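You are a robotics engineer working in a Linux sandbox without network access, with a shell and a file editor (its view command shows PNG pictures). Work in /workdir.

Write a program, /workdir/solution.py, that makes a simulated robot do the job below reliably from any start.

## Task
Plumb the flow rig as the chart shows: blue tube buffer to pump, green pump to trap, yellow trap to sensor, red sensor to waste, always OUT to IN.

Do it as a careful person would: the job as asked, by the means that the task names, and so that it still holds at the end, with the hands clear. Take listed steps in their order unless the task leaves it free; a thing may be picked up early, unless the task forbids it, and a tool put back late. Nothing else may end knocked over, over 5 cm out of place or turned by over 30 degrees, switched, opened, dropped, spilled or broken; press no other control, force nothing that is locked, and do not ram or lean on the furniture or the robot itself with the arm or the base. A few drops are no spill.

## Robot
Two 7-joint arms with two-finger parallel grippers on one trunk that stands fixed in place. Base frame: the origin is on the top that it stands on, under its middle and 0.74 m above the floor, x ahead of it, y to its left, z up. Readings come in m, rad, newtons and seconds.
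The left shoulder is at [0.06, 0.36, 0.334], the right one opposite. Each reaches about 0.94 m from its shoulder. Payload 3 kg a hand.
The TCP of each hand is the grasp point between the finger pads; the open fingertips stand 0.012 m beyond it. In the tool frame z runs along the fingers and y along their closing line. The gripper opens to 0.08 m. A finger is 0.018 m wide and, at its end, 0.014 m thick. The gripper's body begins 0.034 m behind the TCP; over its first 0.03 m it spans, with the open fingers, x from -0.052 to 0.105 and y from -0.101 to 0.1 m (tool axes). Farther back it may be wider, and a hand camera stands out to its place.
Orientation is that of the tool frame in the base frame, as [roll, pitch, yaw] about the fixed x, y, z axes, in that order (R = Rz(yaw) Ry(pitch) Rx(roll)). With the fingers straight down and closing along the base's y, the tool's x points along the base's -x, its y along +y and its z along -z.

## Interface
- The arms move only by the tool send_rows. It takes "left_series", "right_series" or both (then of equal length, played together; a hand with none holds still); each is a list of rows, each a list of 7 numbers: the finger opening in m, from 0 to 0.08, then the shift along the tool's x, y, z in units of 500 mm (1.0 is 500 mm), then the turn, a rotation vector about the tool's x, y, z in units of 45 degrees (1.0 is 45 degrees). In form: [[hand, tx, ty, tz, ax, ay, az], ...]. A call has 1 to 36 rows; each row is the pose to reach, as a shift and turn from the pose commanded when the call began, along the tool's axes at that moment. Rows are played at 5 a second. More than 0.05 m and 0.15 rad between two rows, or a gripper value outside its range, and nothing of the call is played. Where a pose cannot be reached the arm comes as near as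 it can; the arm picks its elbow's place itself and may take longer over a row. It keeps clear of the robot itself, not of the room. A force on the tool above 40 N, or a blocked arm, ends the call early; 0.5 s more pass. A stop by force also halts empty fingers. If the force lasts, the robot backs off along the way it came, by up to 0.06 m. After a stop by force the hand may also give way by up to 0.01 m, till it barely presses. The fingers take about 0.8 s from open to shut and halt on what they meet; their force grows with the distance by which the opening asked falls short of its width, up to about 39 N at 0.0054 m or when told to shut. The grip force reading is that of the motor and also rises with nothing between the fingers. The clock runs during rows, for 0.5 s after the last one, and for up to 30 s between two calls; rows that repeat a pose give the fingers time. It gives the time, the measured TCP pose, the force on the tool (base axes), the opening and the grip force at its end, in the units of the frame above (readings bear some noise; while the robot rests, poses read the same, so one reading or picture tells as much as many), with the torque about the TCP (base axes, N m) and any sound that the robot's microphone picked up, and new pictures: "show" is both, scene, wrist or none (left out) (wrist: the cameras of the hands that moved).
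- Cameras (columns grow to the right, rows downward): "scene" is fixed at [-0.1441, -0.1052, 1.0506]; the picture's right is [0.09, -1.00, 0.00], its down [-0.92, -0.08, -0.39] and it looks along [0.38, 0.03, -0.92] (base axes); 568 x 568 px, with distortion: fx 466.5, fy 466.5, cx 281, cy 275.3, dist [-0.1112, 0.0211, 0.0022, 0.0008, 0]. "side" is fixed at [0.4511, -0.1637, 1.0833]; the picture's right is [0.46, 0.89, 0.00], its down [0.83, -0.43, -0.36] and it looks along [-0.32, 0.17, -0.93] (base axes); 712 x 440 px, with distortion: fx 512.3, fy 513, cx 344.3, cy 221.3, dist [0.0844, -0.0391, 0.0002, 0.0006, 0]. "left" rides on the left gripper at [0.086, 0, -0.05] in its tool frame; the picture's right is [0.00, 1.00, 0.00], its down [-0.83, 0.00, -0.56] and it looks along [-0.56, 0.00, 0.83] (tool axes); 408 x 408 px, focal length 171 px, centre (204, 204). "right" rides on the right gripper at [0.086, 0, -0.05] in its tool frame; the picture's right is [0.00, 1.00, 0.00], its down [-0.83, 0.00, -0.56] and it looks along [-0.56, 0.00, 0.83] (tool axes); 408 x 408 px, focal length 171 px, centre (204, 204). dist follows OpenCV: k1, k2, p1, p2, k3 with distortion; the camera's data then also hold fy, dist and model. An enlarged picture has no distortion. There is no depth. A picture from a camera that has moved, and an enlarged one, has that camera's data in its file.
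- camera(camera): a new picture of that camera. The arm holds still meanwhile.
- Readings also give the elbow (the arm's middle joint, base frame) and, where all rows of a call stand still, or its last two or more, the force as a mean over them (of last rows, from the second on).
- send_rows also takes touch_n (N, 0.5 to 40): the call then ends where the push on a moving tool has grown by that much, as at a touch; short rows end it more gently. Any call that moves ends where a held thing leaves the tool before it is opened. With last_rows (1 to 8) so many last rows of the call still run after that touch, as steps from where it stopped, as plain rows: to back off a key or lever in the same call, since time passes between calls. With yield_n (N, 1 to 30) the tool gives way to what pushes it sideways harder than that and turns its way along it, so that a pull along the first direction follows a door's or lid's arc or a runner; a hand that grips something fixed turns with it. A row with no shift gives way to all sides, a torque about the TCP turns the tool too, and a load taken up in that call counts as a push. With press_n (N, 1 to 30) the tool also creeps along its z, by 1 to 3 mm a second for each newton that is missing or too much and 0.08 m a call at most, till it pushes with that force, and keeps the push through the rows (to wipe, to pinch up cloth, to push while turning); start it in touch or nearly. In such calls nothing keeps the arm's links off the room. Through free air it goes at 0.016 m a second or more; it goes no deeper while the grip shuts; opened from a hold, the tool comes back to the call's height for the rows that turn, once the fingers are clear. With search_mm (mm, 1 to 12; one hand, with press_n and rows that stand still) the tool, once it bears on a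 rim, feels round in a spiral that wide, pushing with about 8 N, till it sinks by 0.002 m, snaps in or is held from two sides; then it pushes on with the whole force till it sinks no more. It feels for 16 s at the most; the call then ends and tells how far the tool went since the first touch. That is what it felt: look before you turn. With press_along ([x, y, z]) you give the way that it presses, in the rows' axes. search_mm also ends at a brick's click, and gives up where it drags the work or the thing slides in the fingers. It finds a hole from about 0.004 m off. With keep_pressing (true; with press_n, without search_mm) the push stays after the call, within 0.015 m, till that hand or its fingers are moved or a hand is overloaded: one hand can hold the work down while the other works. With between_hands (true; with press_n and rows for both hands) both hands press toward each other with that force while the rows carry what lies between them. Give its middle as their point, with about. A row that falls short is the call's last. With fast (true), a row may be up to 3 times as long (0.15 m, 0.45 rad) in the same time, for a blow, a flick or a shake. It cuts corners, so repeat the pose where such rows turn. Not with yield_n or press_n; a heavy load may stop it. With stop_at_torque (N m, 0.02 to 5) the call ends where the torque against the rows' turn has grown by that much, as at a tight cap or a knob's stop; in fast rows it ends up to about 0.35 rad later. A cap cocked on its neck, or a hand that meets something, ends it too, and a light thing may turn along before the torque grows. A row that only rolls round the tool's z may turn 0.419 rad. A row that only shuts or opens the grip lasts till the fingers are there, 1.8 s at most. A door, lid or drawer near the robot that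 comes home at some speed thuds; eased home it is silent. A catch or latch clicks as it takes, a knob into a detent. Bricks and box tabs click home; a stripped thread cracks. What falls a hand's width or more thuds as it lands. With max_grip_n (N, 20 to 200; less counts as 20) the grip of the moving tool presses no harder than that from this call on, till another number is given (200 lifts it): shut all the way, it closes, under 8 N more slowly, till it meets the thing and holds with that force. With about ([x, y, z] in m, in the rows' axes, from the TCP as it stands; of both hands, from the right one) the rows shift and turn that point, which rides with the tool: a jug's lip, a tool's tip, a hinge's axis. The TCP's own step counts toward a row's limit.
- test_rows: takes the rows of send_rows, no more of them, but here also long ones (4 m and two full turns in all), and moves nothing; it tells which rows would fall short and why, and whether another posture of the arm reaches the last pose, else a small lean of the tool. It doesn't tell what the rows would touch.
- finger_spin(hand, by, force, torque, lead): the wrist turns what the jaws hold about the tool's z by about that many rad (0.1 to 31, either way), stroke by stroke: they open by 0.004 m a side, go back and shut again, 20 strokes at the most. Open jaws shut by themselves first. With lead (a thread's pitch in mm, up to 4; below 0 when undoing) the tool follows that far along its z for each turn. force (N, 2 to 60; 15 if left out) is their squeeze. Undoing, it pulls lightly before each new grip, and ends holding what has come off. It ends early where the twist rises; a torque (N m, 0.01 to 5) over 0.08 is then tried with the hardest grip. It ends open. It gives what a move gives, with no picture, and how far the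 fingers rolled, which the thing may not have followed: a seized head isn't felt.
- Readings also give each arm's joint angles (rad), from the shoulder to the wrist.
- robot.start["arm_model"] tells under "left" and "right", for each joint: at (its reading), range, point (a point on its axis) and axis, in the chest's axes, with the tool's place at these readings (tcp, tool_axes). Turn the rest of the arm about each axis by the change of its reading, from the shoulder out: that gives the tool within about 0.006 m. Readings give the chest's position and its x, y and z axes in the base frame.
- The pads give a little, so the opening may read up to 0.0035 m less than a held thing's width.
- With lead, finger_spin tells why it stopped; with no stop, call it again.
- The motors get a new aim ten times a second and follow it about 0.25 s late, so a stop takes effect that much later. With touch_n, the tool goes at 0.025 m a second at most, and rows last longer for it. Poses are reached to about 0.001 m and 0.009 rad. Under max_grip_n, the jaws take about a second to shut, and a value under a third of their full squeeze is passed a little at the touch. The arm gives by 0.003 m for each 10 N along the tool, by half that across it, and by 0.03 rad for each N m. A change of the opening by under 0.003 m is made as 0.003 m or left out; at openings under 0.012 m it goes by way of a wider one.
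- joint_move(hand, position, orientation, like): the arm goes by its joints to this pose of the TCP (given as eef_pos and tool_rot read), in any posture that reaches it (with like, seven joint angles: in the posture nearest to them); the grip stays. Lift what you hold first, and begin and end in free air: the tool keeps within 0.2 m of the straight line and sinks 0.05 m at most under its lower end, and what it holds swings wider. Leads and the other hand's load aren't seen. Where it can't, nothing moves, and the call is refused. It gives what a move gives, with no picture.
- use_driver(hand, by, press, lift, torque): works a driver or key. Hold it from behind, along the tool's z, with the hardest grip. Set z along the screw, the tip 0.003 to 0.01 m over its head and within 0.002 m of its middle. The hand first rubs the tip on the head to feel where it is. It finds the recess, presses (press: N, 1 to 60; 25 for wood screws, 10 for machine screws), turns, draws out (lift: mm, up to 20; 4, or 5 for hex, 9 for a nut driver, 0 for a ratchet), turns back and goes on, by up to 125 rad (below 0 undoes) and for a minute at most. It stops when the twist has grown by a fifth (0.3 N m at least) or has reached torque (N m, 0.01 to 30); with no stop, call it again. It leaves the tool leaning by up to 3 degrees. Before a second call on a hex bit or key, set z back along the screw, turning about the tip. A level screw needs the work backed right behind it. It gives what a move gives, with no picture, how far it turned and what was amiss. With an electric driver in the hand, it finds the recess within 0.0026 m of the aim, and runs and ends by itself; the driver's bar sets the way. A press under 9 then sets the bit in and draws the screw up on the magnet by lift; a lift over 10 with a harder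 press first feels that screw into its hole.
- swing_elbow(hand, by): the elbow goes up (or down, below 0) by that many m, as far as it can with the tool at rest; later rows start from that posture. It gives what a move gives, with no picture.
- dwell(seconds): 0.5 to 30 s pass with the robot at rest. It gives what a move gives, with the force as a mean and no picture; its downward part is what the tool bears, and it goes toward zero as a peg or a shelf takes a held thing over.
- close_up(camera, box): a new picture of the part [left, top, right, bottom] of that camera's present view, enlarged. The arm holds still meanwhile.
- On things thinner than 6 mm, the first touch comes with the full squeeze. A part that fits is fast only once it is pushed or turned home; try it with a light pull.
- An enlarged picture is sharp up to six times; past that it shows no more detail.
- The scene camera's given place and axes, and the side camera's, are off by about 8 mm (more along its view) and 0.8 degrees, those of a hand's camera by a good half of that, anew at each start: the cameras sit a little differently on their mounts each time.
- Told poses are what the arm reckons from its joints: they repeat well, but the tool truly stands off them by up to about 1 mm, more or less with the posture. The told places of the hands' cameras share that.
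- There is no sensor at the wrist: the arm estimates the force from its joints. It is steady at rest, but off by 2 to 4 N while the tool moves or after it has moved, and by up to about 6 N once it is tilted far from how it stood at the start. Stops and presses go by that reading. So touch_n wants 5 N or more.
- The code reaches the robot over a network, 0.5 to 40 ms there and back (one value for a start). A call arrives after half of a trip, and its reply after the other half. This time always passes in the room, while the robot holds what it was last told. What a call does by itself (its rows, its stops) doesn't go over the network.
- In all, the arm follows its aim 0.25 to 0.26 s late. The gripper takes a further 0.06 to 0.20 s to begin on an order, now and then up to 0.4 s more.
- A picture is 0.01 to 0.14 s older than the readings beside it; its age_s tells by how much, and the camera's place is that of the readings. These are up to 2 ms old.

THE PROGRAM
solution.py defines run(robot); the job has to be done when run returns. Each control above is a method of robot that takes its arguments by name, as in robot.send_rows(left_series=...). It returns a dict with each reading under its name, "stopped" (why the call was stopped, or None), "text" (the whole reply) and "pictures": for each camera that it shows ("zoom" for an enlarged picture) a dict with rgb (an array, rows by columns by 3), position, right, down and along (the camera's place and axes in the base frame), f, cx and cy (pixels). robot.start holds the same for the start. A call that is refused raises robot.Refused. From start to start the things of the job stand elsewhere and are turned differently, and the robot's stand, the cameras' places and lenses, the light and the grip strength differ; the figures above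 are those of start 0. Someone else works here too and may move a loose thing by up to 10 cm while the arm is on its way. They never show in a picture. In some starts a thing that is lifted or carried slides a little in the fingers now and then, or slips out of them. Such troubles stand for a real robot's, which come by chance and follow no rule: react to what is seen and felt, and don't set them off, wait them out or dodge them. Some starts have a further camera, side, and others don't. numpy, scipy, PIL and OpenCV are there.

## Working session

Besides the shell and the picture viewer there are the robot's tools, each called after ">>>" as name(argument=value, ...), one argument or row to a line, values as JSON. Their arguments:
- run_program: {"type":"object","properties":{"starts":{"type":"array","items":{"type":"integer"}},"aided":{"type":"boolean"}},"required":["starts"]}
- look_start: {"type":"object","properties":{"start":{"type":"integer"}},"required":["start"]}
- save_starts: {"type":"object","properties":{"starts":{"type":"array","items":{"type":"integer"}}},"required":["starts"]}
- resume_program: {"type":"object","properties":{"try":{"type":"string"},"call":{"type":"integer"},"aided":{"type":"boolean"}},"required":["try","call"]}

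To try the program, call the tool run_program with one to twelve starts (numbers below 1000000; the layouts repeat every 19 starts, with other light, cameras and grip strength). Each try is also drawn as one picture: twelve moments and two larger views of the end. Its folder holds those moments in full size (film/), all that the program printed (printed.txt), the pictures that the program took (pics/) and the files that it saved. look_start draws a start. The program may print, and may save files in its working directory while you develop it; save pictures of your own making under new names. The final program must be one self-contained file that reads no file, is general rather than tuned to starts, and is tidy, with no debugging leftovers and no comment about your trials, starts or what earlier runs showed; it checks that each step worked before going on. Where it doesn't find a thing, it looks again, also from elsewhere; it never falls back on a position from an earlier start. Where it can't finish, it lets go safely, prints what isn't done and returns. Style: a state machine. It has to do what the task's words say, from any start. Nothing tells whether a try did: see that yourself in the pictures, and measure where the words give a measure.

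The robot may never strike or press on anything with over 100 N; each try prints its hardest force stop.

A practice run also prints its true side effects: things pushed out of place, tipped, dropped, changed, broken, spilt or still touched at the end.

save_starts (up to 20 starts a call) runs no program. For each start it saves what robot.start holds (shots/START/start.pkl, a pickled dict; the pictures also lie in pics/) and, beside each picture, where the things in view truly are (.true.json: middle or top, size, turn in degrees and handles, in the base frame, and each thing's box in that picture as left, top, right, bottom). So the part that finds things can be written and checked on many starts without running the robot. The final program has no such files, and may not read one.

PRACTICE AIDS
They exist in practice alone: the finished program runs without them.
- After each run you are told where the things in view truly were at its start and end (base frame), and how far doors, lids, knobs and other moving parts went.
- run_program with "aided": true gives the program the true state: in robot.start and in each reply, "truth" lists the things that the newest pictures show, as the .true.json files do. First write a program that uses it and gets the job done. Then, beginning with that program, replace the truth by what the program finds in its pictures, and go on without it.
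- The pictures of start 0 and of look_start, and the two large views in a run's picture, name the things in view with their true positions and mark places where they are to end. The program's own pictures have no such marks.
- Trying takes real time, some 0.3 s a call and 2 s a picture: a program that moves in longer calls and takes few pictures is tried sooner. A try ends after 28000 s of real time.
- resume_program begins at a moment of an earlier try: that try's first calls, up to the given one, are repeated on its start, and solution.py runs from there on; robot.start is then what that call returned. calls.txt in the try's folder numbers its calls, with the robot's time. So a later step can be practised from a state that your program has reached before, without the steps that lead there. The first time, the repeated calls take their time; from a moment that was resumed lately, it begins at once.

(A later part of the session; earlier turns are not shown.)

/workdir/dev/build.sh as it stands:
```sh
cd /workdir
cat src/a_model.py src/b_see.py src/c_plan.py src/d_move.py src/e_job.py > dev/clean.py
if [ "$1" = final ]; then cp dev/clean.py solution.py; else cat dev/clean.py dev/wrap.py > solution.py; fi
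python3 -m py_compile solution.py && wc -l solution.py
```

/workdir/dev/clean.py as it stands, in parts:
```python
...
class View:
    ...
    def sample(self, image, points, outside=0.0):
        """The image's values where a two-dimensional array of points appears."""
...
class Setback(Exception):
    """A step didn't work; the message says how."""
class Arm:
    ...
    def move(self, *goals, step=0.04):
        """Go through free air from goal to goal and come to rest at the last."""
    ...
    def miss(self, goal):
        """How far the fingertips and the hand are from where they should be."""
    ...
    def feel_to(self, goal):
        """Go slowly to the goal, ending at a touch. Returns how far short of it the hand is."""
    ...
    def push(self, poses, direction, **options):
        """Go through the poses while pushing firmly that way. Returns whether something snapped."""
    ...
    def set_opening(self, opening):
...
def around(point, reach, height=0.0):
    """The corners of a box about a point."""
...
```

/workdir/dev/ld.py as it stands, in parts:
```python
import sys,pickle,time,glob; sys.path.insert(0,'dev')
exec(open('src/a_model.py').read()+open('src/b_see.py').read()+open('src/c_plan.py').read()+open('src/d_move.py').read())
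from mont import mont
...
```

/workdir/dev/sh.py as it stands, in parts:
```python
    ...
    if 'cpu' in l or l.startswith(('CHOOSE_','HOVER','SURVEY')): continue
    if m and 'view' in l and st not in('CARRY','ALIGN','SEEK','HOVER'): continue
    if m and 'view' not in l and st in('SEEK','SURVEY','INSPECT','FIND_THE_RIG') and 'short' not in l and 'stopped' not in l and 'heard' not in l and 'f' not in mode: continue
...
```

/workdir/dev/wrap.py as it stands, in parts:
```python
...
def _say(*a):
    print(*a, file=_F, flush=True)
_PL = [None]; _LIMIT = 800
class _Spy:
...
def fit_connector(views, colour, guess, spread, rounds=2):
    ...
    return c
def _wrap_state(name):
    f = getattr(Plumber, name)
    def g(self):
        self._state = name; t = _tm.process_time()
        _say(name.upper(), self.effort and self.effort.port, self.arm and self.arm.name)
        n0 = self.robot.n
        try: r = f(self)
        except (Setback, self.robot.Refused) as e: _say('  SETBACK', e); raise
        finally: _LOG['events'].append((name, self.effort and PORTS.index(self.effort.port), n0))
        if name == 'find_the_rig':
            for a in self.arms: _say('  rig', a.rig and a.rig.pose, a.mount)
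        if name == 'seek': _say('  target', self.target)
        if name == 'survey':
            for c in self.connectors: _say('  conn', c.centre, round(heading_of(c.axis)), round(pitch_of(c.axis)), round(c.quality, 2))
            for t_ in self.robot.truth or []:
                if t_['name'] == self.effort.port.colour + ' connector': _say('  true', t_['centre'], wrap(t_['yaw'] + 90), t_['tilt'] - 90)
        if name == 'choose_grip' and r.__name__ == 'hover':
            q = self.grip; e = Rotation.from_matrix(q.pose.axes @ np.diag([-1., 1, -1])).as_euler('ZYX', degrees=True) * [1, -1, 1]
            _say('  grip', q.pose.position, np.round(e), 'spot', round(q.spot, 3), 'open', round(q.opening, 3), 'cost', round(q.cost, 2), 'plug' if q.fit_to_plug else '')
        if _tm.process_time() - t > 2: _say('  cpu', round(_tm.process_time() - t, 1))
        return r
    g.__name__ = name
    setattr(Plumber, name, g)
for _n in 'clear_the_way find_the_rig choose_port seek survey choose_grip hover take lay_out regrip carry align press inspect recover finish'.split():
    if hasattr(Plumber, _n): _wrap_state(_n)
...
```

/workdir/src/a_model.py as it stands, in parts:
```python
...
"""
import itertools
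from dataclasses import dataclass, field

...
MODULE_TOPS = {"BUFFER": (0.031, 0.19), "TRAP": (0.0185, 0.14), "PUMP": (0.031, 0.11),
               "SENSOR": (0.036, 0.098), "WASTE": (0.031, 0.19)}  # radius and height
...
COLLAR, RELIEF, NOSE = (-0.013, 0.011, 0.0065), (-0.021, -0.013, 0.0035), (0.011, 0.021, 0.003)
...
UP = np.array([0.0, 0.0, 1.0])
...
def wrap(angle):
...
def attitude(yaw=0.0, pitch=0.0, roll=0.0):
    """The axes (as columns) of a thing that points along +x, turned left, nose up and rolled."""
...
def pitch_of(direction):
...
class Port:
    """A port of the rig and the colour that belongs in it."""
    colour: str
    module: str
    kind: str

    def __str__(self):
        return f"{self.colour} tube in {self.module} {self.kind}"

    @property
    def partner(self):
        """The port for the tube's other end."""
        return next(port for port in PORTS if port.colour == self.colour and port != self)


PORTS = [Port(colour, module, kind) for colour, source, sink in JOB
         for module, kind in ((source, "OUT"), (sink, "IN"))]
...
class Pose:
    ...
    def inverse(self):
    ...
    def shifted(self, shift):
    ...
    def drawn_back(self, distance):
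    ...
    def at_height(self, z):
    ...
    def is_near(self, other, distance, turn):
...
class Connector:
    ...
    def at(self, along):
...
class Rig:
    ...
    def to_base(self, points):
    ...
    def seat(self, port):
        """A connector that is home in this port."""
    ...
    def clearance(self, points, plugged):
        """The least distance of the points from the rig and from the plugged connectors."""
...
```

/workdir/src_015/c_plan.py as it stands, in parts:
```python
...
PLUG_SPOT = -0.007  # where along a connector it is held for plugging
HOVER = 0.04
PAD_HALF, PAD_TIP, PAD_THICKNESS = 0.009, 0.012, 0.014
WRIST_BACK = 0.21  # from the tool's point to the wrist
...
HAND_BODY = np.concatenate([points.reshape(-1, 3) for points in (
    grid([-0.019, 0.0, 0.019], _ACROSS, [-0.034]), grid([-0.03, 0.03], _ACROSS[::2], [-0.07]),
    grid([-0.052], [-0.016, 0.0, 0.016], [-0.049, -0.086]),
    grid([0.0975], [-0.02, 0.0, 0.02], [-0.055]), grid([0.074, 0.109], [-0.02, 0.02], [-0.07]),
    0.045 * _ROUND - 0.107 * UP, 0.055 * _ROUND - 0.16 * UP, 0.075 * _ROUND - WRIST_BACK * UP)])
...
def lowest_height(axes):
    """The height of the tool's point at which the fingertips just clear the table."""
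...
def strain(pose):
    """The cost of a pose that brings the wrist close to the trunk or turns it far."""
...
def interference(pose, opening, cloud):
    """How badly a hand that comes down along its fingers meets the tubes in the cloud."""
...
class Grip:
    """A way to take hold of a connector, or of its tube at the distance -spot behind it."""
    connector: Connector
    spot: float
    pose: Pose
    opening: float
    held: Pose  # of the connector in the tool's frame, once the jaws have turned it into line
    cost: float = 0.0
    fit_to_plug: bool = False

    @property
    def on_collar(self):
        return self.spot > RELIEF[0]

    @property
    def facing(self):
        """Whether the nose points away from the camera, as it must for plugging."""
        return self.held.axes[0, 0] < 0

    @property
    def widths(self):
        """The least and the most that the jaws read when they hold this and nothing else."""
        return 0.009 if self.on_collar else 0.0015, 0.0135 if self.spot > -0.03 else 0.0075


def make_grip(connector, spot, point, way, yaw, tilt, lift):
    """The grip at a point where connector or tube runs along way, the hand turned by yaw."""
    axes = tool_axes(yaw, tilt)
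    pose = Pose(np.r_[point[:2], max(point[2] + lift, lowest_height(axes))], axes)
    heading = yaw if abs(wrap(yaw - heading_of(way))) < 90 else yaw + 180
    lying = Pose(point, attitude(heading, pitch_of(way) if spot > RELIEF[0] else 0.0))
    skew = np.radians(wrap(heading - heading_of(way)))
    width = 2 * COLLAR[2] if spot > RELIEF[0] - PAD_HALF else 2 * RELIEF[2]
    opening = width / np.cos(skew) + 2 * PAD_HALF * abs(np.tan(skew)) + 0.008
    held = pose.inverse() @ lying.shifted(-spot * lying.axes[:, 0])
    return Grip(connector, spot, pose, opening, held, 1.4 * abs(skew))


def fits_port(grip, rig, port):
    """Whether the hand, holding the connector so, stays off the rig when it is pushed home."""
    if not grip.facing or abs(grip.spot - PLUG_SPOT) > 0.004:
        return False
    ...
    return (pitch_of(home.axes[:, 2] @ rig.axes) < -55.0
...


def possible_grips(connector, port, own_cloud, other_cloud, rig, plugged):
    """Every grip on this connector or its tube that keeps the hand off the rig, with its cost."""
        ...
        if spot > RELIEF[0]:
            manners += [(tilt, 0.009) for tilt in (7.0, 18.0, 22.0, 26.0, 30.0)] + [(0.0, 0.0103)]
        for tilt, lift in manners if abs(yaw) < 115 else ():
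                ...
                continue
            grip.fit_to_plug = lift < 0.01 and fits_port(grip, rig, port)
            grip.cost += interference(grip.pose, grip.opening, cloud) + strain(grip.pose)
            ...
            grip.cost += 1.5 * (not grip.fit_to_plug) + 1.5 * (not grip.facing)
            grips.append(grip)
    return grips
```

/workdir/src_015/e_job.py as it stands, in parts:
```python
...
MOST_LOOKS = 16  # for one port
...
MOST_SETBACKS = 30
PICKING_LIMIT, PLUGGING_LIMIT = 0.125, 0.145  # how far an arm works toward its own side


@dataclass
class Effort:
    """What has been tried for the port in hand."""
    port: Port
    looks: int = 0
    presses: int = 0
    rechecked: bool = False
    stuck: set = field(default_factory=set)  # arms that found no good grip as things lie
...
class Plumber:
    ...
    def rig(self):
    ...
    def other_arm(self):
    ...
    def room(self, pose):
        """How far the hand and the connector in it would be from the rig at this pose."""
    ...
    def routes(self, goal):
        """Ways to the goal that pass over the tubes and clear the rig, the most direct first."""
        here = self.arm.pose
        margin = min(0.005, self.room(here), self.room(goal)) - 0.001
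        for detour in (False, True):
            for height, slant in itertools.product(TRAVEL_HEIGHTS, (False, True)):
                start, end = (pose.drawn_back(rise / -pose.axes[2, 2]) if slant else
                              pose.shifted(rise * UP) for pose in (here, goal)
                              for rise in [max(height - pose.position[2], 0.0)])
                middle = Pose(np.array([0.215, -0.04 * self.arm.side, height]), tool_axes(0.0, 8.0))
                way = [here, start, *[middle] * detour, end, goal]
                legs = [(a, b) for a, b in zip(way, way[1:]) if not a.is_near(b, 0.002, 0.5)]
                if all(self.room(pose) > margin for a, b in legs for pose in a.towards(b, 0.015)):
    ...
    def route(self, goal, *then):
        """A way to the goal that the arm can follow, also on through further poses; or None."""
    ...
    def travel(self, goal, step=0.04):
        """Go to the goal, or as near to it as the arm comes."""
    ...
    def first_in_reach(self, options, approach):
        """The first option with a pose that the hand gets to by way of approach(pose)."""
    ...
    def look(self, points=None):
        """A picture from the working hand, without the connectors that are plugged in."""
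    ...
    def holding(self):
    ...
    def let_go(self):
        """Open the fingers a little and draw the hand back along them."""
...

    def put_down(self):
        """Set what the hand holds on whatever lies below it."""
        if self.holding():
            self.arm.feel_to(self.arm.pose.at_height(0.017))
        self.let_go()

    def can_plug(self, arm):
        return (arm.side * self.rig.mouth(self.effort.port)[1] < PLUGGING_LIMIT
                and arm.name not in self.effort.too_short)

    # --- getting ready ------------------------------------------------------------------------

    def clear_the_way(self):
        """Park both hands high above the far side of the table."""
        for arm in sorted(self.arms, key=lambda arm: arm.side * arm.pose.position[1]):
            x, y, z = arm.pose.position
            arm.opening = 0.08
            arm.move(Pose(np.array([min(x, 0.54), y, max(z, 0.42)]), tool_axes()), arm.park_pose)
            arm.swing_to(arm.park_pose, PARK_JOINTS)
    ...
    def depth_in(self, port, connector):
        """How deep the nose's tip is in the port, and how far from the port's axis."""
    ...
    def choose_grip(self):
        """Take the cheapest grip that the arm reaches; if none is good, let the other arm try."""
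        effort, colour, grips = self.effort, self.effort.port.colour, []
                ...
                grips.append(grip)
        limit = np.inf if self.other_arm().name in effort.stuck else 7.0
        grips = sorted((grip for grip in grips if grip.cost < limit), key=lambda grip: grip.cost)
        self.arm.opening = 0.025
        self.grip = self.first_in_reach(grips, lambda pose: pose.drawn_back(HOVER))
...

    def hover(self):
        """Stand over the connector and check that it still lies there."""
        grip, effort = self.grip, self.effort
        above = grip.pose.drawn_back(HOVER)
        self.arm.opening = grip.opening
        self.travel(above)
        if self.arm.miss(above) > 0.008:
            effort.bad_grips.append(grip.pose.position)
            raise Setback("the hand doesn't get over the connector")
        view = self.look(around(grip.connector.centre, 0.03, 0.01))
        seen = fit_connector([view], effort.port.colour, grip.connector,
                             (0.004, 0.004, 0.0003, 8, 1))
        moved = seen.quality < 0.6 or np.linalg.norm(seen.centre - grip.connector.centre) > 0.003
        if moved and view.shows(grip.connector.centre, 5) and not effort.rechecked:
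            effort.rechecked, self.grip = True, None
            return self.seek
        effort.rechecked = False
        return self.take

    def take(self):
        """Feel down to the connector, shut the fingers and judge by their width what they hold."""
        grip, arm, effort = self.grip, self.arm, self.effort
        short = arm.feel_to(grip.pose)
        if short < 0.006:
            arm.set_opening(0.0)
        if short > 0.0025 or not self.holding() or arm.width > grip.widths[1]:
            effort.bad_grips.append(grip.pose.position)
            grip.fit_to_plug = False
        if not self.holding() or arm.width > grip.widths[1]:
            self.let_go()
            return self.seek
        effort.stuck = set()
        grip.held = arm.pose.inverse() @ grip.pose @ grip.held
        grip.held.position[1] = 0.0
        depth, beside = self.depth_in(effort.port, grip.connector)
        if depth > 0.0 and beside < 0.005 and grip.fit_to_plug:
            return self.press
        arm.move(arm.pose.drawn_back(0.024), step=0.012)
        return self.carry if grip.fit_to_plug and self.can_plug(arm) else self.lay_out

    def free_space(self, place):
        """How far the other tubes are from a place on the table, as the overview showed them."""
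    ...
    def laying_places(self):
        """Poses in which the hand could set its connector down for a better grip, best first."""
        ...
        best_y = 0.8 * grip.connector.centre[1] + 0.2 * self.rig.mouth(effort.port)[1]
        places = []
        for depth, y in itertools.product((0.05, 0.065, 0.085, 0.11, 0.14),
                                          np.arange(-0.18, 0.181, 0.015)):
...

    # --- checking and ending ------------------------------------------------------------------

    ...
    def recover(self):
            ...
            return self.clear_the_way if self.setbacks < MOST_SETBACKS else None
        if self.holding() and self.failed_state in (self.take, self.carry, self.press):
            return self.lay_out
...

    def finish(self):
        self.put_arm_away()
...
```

```bash
cd /workdir && python3 - <<'E'
def sub(f,a,b):
    s=open(f).read(); assert s.count(a)==1,(f,a,s.count(a)); open(f,'w').write(s.replace(a,b))
def between(f,a,b,new):
    s=open(f).read(); i=s.index(a); j=s.index(b,i); open(f,'w').write(s[:i]+new+s[j:])
C='src/c_plan.py'
between(C,'def fits_port(','def possible_grips','''def room_at_port(grip, rig, port):
    """How far the hand stays off the rig when it pushes the connector home; 0 if it can't."""
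    if not grip.facing or abs(grip.spot - PLUG_SPOT) > 0.004 or grip.lean > MOST_LEAN:
        return 0.0
    home = Pose(rig.seat(port).centre, rig.axes) @ grip.held.inverse()
    return rig.clearance(home.place(HAND_BODY), ())


''')
sub(C,'''HOVER = 0.04
''','''MOST_LEAN = 36.0
HOVER = 0.04
''')
sub(C,'''    fit_to_plug: bool = False
''','''    fit_to_plug: bool = False
    presses: int = 0
''')
sub(C,'''    @property
    def widths(self):''','''    @property
    def lean(self):
        """How far the fingers point toward the nose; that keeps the hand off the rig's bottles."""
        return pitch_of(self.held.axes[:, 0])

    @property
    def widths(self):''')
between(C,'            grip.fit_to_plug = lift < 0.01','            grips.append(grip)','''            spare = room_at_port(grip, rig, port) if lift < 0.01 else 0.0
            grip.fit_to_plug = spare > 0.004
            grip.cost += interference(grip.pose, grip.opening, cloud) + strain(grip.pose)
            grip.cost += 100 * max(0.007 - room, 0) + 0.004 * abs(tilt - 13.0) + (lift > 0.01)
            grip.cost += 40 * abs(spot - PLUG_SPOT) if grip.on_collar else 2.0 - 15 * spot
            grip.cost += 60 * max(0.0075 - spare, 0.0) + 0.08 * max(grip.lean - 27.0, 0.0)
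            grip.cost += 1.2 * (not grip.fit_to_plug) + 1.5 * (not grip.facing)
''')
sub(C,'''[(tilt, 0.009) for tilt in (7.0, 18.0, 22.0, 26.0, 30.0)] + [(0.0, 0.0103)]''','''[(tilt, 0.009) for tilt in (7.0, 18.0, 22.0, 26.0, 30.0)] + [(0.0, 0.0103)]''')
J='src/e_job.py'
sub(J,'''own side

''','''own side
# How the left hand may turn and roll to get at a port, the plainest first; the right one mirrors it.
APPROACHES = np.array([(0, 0), (0, 8), (0, -8), (0, 15), (0, -15), (0, 22), (0, -22), (-2, -15),
                       (-2, -22), (-3.5, -22), (-3.5, -28)])

''')
sub(J,'''    presses: int = 0
''','')
sub(J,'''        for detour in (False, True):
''','''        if here.is_near(goal, 0.025, 20) and min(here.position[2], goal.position[2]) > 0.04:
            yield [goal]
        for detour in (False, True):
''')
between(J,'    def put_down(self):','    def can_plug(','''    def put_down(self):
        """Lower what the hand holds to just above the table, and let go of it."""
        if self.holding():
            self.arm.feel_to(self.arm.pose.at_height(0.028))
        self.grip = None
        self.arm.set_opening(max(self.arm.opening, 0.025))

    def back_off(self):
        """Get the hand out of a tight place, by the first of a few ways that is free."""
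        arm = self.arm
        for shift in ([0.015, 0.0, 0.025], [0.0, 0.0, 0.03], [-0.02, 0.0, 0.02],
                      [0.0, -0.04 * np.sign(arm.pose.position[1]), 0.01]):
            goal = arm.pose.shifted(shift)
            if self.room(goal) > min(0.005, self.room(arm.pose) - 0.001):
                with contextlib.suppress(Setback):
                    return arm.move(goal, step=0.015)

''')
sub('src/a_model.py','import itertools\n','import contextlib\nimport itertools\n')
between(J,'        limit = np.inf','        self.arm.opening = 0.025','''        grips.sort(key=lambda grip: grip.cost)
''')
sub(J,'if none is good, let','if there is none, let')
between(J,'    def hover(self):','    def free_space(','''    def hover(self):
        """Stand over the place to be gripped and check that the connector still lies there."""
        grip, effort = self.grip, self.effort
        above, colour = grip.pose.drawn_back(HOVER), effort.port.colour
        self.arm.opening = grip.opening
        self.travel(above)
        if self.arm.miss(above) > 0.008:
            self.note_bad_grip()
            raise Setback("the hand doesn't get over the connector")
        view = self.look(around(grip.point, 0.035, 0.01))
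        if grip.on_collar:
            seen = fit_connector([view], colour, grip.connector, (0.004, 0.004, 0.0003, 8, 1))
            there = seen.quality > 0.6 and np.linalg.norm(seen.centre - grip.connector.centre) < 0.003
        else:
            there = view.sample(view.paints[colour], around(grip.point, 0.002)[None]).max() > 0.5
        if there or effort.rechecked:
            effort.rechecked = False
            return self.take
        effort.rechecked, self.grip = True, None
        return self.seek

    def note_bad_grip(self):
        """Shun this place from now on; after three bad grips the other arm gets a turn."""
        self.effort.bad_grips.append(self.grip.pose.position)
        if len(self.effort.bad_grips) % 3 == 0:
            self.effort.stuck = {self.arm.name}

    def take(self):
        """Feel down to the connector, shut the fingers and judge by their width what they hold."""
        grip, arm, effort = self.grip, self.arm, self.effort
        if arm.feel_to(grip.pose) < 0.006:
            arm.set_opening(0.0)
        if not self.holding() or arm.width > grip.widths[1]:
            self.note_bad_grip()
            self.let_go()
            return self.seek
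        effort.stuck = set()
        grip.fit_to_plug &= arm.pose.is_near(grip.pose, 0.003, 5)
        grip.held = arm.pose.inverse() @ grip.pose @ grip.held
        grip.held.position[1] = 0.0
        depth, beside = self.depth_in(effort.port, grip.connector)
        if depth > 0.0 and beside < 0.005 and grip.fit_to_plug:
            return self.press
        arm.move(arm.pose.drawn_back(0.024), step=0.012)
        return self.carry if grip.fit_to_plug and self.can_plug(arm) else self.lay_out

''')
sub(C,'''    spot: float
    pose: Pose''','''    spot: float
    point: np.ndarray
    pose: Pose''')
sub(C,'Grip(connector, spot, pose, opening','Grip(connector, spot, point, pose, opening')
between(J,'        places = []\n','    # --- checking and ending','''        best_depth = 0.06 if MODULE_TOPS[effort.port.module][1] > 0.15 else 0.075
        places = []
        for depth, y in itertools.product((0.05, 0.06, 0.075, 0.09, 0.11, 0.14),
                                          np.arange(-0.18, 0.181, 0.015)):
            place = np.array([self.rig.to_base([-depth, y, 0.0])[0], y, COLLAR[2]])
            if effort.port.partner in self.plugged and np.linalg.norm(place - tether) > 0.21:
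                continue
            cost = 30 * abs(depth - best_depth) + 9 * abs(y - best_y)
            cost += 100 * max(0.035 - self.free_space(place), 0.0)
            cost += 40 * (max(plugger.side * y - 0.04, 0.0) + max(arm.side * y - 0.06, 0.0))
            cost += sum(np.exp(-np.linalg.norm(place - used) / 0.02) for used in effort.used_spots)
            places.append((cost, place))
        options = []
        for (cost, place), heading, pitch in itertools.product(
                sorted(places, key=lambda place: place[0])[:50], range(-180, 180, 15), (0, 10, -10)):
            pose = Pose(place, attitude(self.rig.yaw + heading, pitch)) @ grip.held.inverse()
            height = max(pose.position[2] + abs(pitch) / 3000, lowest_height(pose.axes))
            pose = pose.at_height(height + 0.001)
            if (strain(pose) < 2.5 and pose.place(HAND_BODY)[:, 2].min() > 0.012
                    and self.room(pose) > 0.005):
                total = cost + abs(heading) / 25 + abs(pitch) / 30 + strain(pose)
                options.append(replace(grip, point=place, pose=pose, cost=total))
        return sorted(options, key=lambda option: option.cost)

    def lay_out(self):
        """Lay the connector in a free place before the rig, pointing at it, for a better grip."""
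        arm, effort = self.arm, self.effort
        chosen = self.first_in_reach(self.laying_places(), lambda pose: pose.shifted(0.025 * UP))
        if chosen is None:
            self.note_bad_grip()
            self.put_down()
            self.back_off()
            return self.seek
        self.target = chosen.point
        effort.used_spots.append(self.target)
        self.travel(chosen.pose.shifted(0.025 * UP), step=0.025)
        if not self.holding():
            raise Setback("the connector slipped out")
        arm.feel_to(chosen.pose)
        carry_on = self.grip.on_collar and self.can_plug(arm) and effort.looks < MOST_LOOKS
        self.let_go()
        return self.survey if carry_on and not arm.twisted else self.seek

    # --- plugging it --------------------------------------------------------------------------

    def plug_pose(self, gap, yaw, roll):
        """The hand's pose that holds the nose that gap before the port.

        The nose points up a little, as the push bends the wrist the other way. Further pushes
        with the same grip try other slopes."""
        axes = attitude(self.rig.yaw + yaw, (2, 6, -2)[self.grip.presses % 3], roll)
        tip = self.rig.mouth(self.effort.port) - gap * self.rig.inward
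        return Pose(tip - NOSE[1] * axes[:, 0], axes) @ self.grip.held.inverse()

    def way_to_port(self):
        """Poses that lead before the port, the last being the one to press from; or None."""
        for yaw, roll in self.arm.side * APPROACHES:
            before = self.plug_pose(0.012, 3 * yaw, roll)
            start, home = self.plug_pose(0.004, yaw, roll), self.plug_pose(-0.011, yaw, roll)
            if self.rig.clearance(home.place(HAND_BODY), self.plugged) > 0.0015:
                way = self.route(before, start, home)
                if way:
                    return way + [start]
        return None

    def carry(self):
        """Bring the connector before its port."""
        way = self.way_to_port()
        if way is None:
            self.effort.too_short = {self.arm.name} if self.can_plug(self.other_arm()) else set()
            return self.lay_out
        self.arm.move(*way[:-1], step=0.025)
        return self.aim

    def aim(self):
        """Look how the connector now sits in the fingers, and set its nose before the hole."""
        arm, grip = self.arm, self.grip
        if not self.holding():
            raise Setback("the connector slipped out")
        expected = arm.pose @ grip.held
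        view = arm.look(around(expected.position, 0.015, 0.015))
        seen = measure_held(view, self.effort.port.colour, expected)
        if seen is None:
            grip.held = arm.pose.inverse() @ expected.shifted(-0.012 * UP)  # it may hang lower
            return self.lay_out
        grip.held = arm.pose.inverse() @ seen
        grip.held.position[1] = 0.0
        way = grip.presses < 3 and grip.lean < MOST_LEAN and self.way_to_port()
        if not way:
            return self.lay_out
        arm.move(*way, step=0.008)
        if arm.miss(way[-1]) > 0.006:
            raise Setback("the hand doesn't get to the port")
        return self.press

    def press(self):
        """Press the connector in, feeling for the hole and if need be rocking it, till it snaps."""
        arm, port, inward = self.arm, self.effort.port, self.rig.inward
        snapped = arm.push([arm.pose] * 3, inward, search_mm=5)
        if not snapped and self.holding():
            mouth = Pose(self.rig.mouth(port), self.rig.axes)
            hand = mouth.inverse() @ arm.pose
            poses = [mouth @ Pose(np.zeros(3), attitude(*turn)) @ hand for turn in ROCKING]
            snapped = arm.push(poses, inward)
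        if snapped:
            self.plugged.add(port)
            self.verified = False
            self.let_go()
            return self.choose_port
        self.grip.presses += 1
        arm.move(arm.pose.shifted(-0.02 * inward), step=0.005)
        return self.aim

''')
sub(J,'''(-3.5, -22), (-3.5, -28)])
''','''(-3.5, -22), (-3.5, -28)])
# Turns and slopes about a port's mouth that free a connector which sticks half way.
ROCKING = [(0, 0), (0, 0), (0, 0), (0, 2), (0, 4), (0, 6), (0, 8), (0, 8), (3, 6), (3, 3), (0, 3),
           (-3, 3), (-3, 0), (0, -2), (0, -4), (0, -4), (0, -1)]
''')
sub('src/a_model.py','import dataclass, field','import dataclass, field, replace')
between(J,'        if self.holding() and self.failed_state in','    def finish(','''        if self.holding() and self.failed_state in (self.take, self.carry, self.aim, self.press):
            self.back_off()
            return self.lay_out
        self.put_down()
        self.back_off()
        if self.setbacks >= MOST_SETBACKS:
            return self.finish
        if any(arm.rig is None for arm in self.arms):
            return self.find_the_rig
        busy = self.effort is not None and self.effort.port not in self.plugged
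        return self.seek if busy else self.choose_port

''')
W='dev/wrap.py'
sub(W,'regrip carry align press','carry aim press')
sub(W,'_LIMIT = 800','_LIMIT = 900')
sub(W,'''def _wrap_state(name):''','''_mh = measure_held
def measure_held(view, colour, expected):
    p = _mh(view, colour, expected)
    ts = [t for t in _PL[0].robot.truth or [] if t['name'] == colour + ' connector']
    t = min(ts, key=lambda t: np.linalg.norm(np.array(t['centre']) - expected.position)) if ts else None
    _say('      held', None if p is None else (np.round((p.position - expected.position) * 1000, 1), round(pitch_of(p.axes[:, 0]))), 'true', t and (np.round((np.array(t['centre']) - expected.position) * 1000, 1), t['tilt'] - 90))
    return p
def _wrap_state(name):''')
E
sed -i "s/st not in('CARRY','ALIGN','SEEK','HOVER')/st not in('AIM','SEEK','HOVER')/" dev/sh.py; sh dev/build.sh; awk 'length>100' dev/clean.py; python3 - <<'E'
exec(open('/workdir/dev/ld.py').read())
c=Connector(np.array([0.2,0,0.0065]),np.array([1.,0,0]))
print(make_grip(c,PLUG_SPOT,c.at(PLUG_SPOT),c.axis,0,26,0.009).lean)
E
```

```text
1452 solution.py
# How the left hand may turn and roll to get at a port, the plainest first; the right one mirrors it.
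            there = seen.quality > 0.6 and np.linalg.norm(seen.centre - grip.connector.centre) < 0.003
                sorted(places, key=lambda place: place[0])[:50], range(-180, 180, 15), (0, 10, -10)):
26.0
```

```bash
cd /workdir && python3 - <<'E'
def sub(f,a,b):
    s=open(f).read(); assert s.count(a)==1,(f,a,s.count(a)); open(f,'w').write(s.replace(a,b))
def between(f,a,b,new):
    s=open(f).read(); i=s.index(a); j=s.index(b,i); open(f,'w').write(s[:i]+new+s[j:])
J='src/e_job.py'
between(J,'''        arm = self.arm
        for shift in ([0.015''','    def can_plug(','''        here = self.arm.pose
        goals = [here.shifted(shift) for shift in (
            [0.015, 0.0, 0.025], [0.0, 0.0, 0.03], [-0.02, 0.0, 0.02], [-0.02, 0.0, 0.0],
            [0.0, -0.04 * np.sign(here.position[1]), 0.01])]
        for goal in sorted(goals, key=lambda goal: -min(self.room(goal), 0.006)):
            if self.room(goal) > 0.0:
                with contextlib.suppress(Setback):
                    return self.arm.move(goal, step=0.015)

''')
sub(J,"# How the left hand may turn and roll to get at a port, the plainest first; the right one mirrors it.","# How the left hand may turn and roll to get at a port, plainest first; the right one mirrors it.")
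sub(J,"""            there = seen.quality > 0.6 and np.linalg.norm(seen.centre - grip.connector.centre) < 0.003
""","""            shift = np.linalg.norm(seen.centre - grip.connector.centre)
            there = seen.quality > 0.6 and shift < 0.003
""")
sub(J,"""        options = []
        for (cost, place), heading, pitch in itertools.product(
                sorted(places, key=lambda place: place[0])[:50], range(-180, 180, 15), (0, 10, -10)):
""","""        places, options = sorted(places, key=lambda place: place[0])[:50], []
        for (cost, place), heading, pitch in itertools.product(places, range(-180, 180, 15),
                                                               (0, 10, -10)):
""")
E
sh dev/build.sh
```

```text
1454 solution.py
```

>>> run_program(
  starts=[0,3],
  aided=true,
)

```text
start 0: the program ran to its end; ended at 702 s after 670 calls; force stops 0; side effects: none; picture: runs/017_start0/film.png
truly, at the start (base frame, m): yellow tube middle [0.148, 0.188, 0.003]; yellow connector middle [0.249, 0.223, 0.007], turned -84.0 degrees; yellow connector middle [0.254, 0.173, 0.007], turned -84.0 degrees; red tube middle [0.149, 0.017, 0.003]; red connector middle [0.247, 0.064, 0.007], turned -75.0 degrees; red connector middle [0.253, 0.018, 0.007], turned -75.0 degrees; blue tube middle [0.14, -0.062, 0.003]; blue connector middle [0.248, -0.047, 0.007], turned -92.0 degrees; blue connector middle [0.239, -0.093, 0.007], turned -94.0 degrees; green tube middle [0.035, -0.101, 0.004]; green connector middle [0.134, -0.059, 0.007], turned -80.0 degrees; green connector middle [0.141, -0.112, 0.007], turned -82.0 degrees; plumbing chart middle [0.519, 0.045, 0.133], turned -86.0 degrees
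truly, at the end (base frame, m): yellow tube middle [0.182, 0.017, 0.026]; yellow connector middle [0.269, 0.086, 0.047], turned -90.0 degrees; yellow connector middle [0.269, -0.086, 0.047], turned -91.0 degrees; red tube middle [0.17, -0.176, 0.026]; red connector middle [0.269, -0.138, 0.047], turned -90.0 degrees; red connector middle [0.269, -0.224, 0.047], turned -90.0 degrees; blue tube middle [0.179, 0.125, 0.025]; blue connector middle [0.269, 0.224, 0.047], turned -89.0 degrees; blue connector middle [0.269, 0.026, 0.047], turned -90.0 degrees; green tube middle [0.18, 0.043, 0.028]; green connector middle [0.268, 0.137, 0.047], turned -87.0 degrees; green connector middle [0.269, -0.026, 0.047], turned -90.0 degrees
All four tubes are plugged in.
0:svtP 1:svtP 2:svtPsvtP 3:svtLvtP 4:svtLsvtLsvtP 5:svtLvtLsvtLsvtLsvtLsvtLsvtLsvtLvtLsvtPI 6:svtLsvtPI 7:svtLsvtP

start 3: the program ran to its end; ended at 608 s after 635 calls; force stops 0; side effects: none; picture: runs/017_start3/film.png
truly, at the start (base frame, m): yellow tube middle [0.054, 0.146, 0.005]; yellow connector middle [0.151, 0.167, 0.007], turned -99.0 degrees; yellow connector middle [0.164, 0.122, 0.007], turned -92.0 degrees; red tube middle [0.124, 0.156, 0.003]; red connector middle [0.218, 0.208, 0.007], turned -74.0 degrees; red connector middle [0.23, 0.159, 0.007], turned -75.0 degrees; blue tube middle [0.139, -0.094, 0.003]; blue connector middle [0.225, -0.03, 0.007], turned -67.0 degrees; blue connector middle [0.244, -0.076, 0.007], turned -67.0 degrees; green tube middle [0.085, -0.156, 0.004]; green connector middle [0.17, -0.092, 0.007], turned -67.0 degrees; green connector middle [0.19, -0.138, 0.007], turned -66.0 degrees; plumbing chart middle [0.511, 0.031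, 0.133], turned -93.0 degrees
truly, at the end (base frame, m): yellow tube middle [0.188, 0.018, 0.034]; yellow connector middle [0.269, 0.136, 0.047], turned -89.0 degrees; yellow connector middle [0.267, -0.036, 0.046], turned -90.0 degrees; red tube middle [0.171, -0.117, 0.026]; red connector middle [0.268, -0.088, 0.047], turned -90.0 degrees; red connector middle [0.269, -0.174, 0.047], turned -90.0 degrees; blue tube middle [0.18, 0.179, 0.023]; blue connector middle [0.269, 0.273, 0.047], turned -88.0 degrees; blue connector middle [0.268, 0.077, 0.046], turned -93.0 degrees; green tube middle [0.175, 0.106, 0.025]; green connector middle [0.269, 0.188, 0.047], turned -90.0 degrees; green connector middle [0.269, 0.024, 0.047], turned -90.0 degrees
carry: stopped in row 7 (right hand): the arm was blocked (arm near the robot's body); the commanded pose is now the measured one
lay_out: stopped in row 1 (right hand): the arm was blocked (arm near the robot's body); the commanded pose is now the measured one
All four tubes are plugged in.
0:svt!L!svtP 1:svtP 2:svtP 3:svtP 4:svtLsvtLsvtLsvtsvtsvsvtLsvtP 5:svtLsvtP 6:svtLvtPI 7:svtLsvtLsvtP
```

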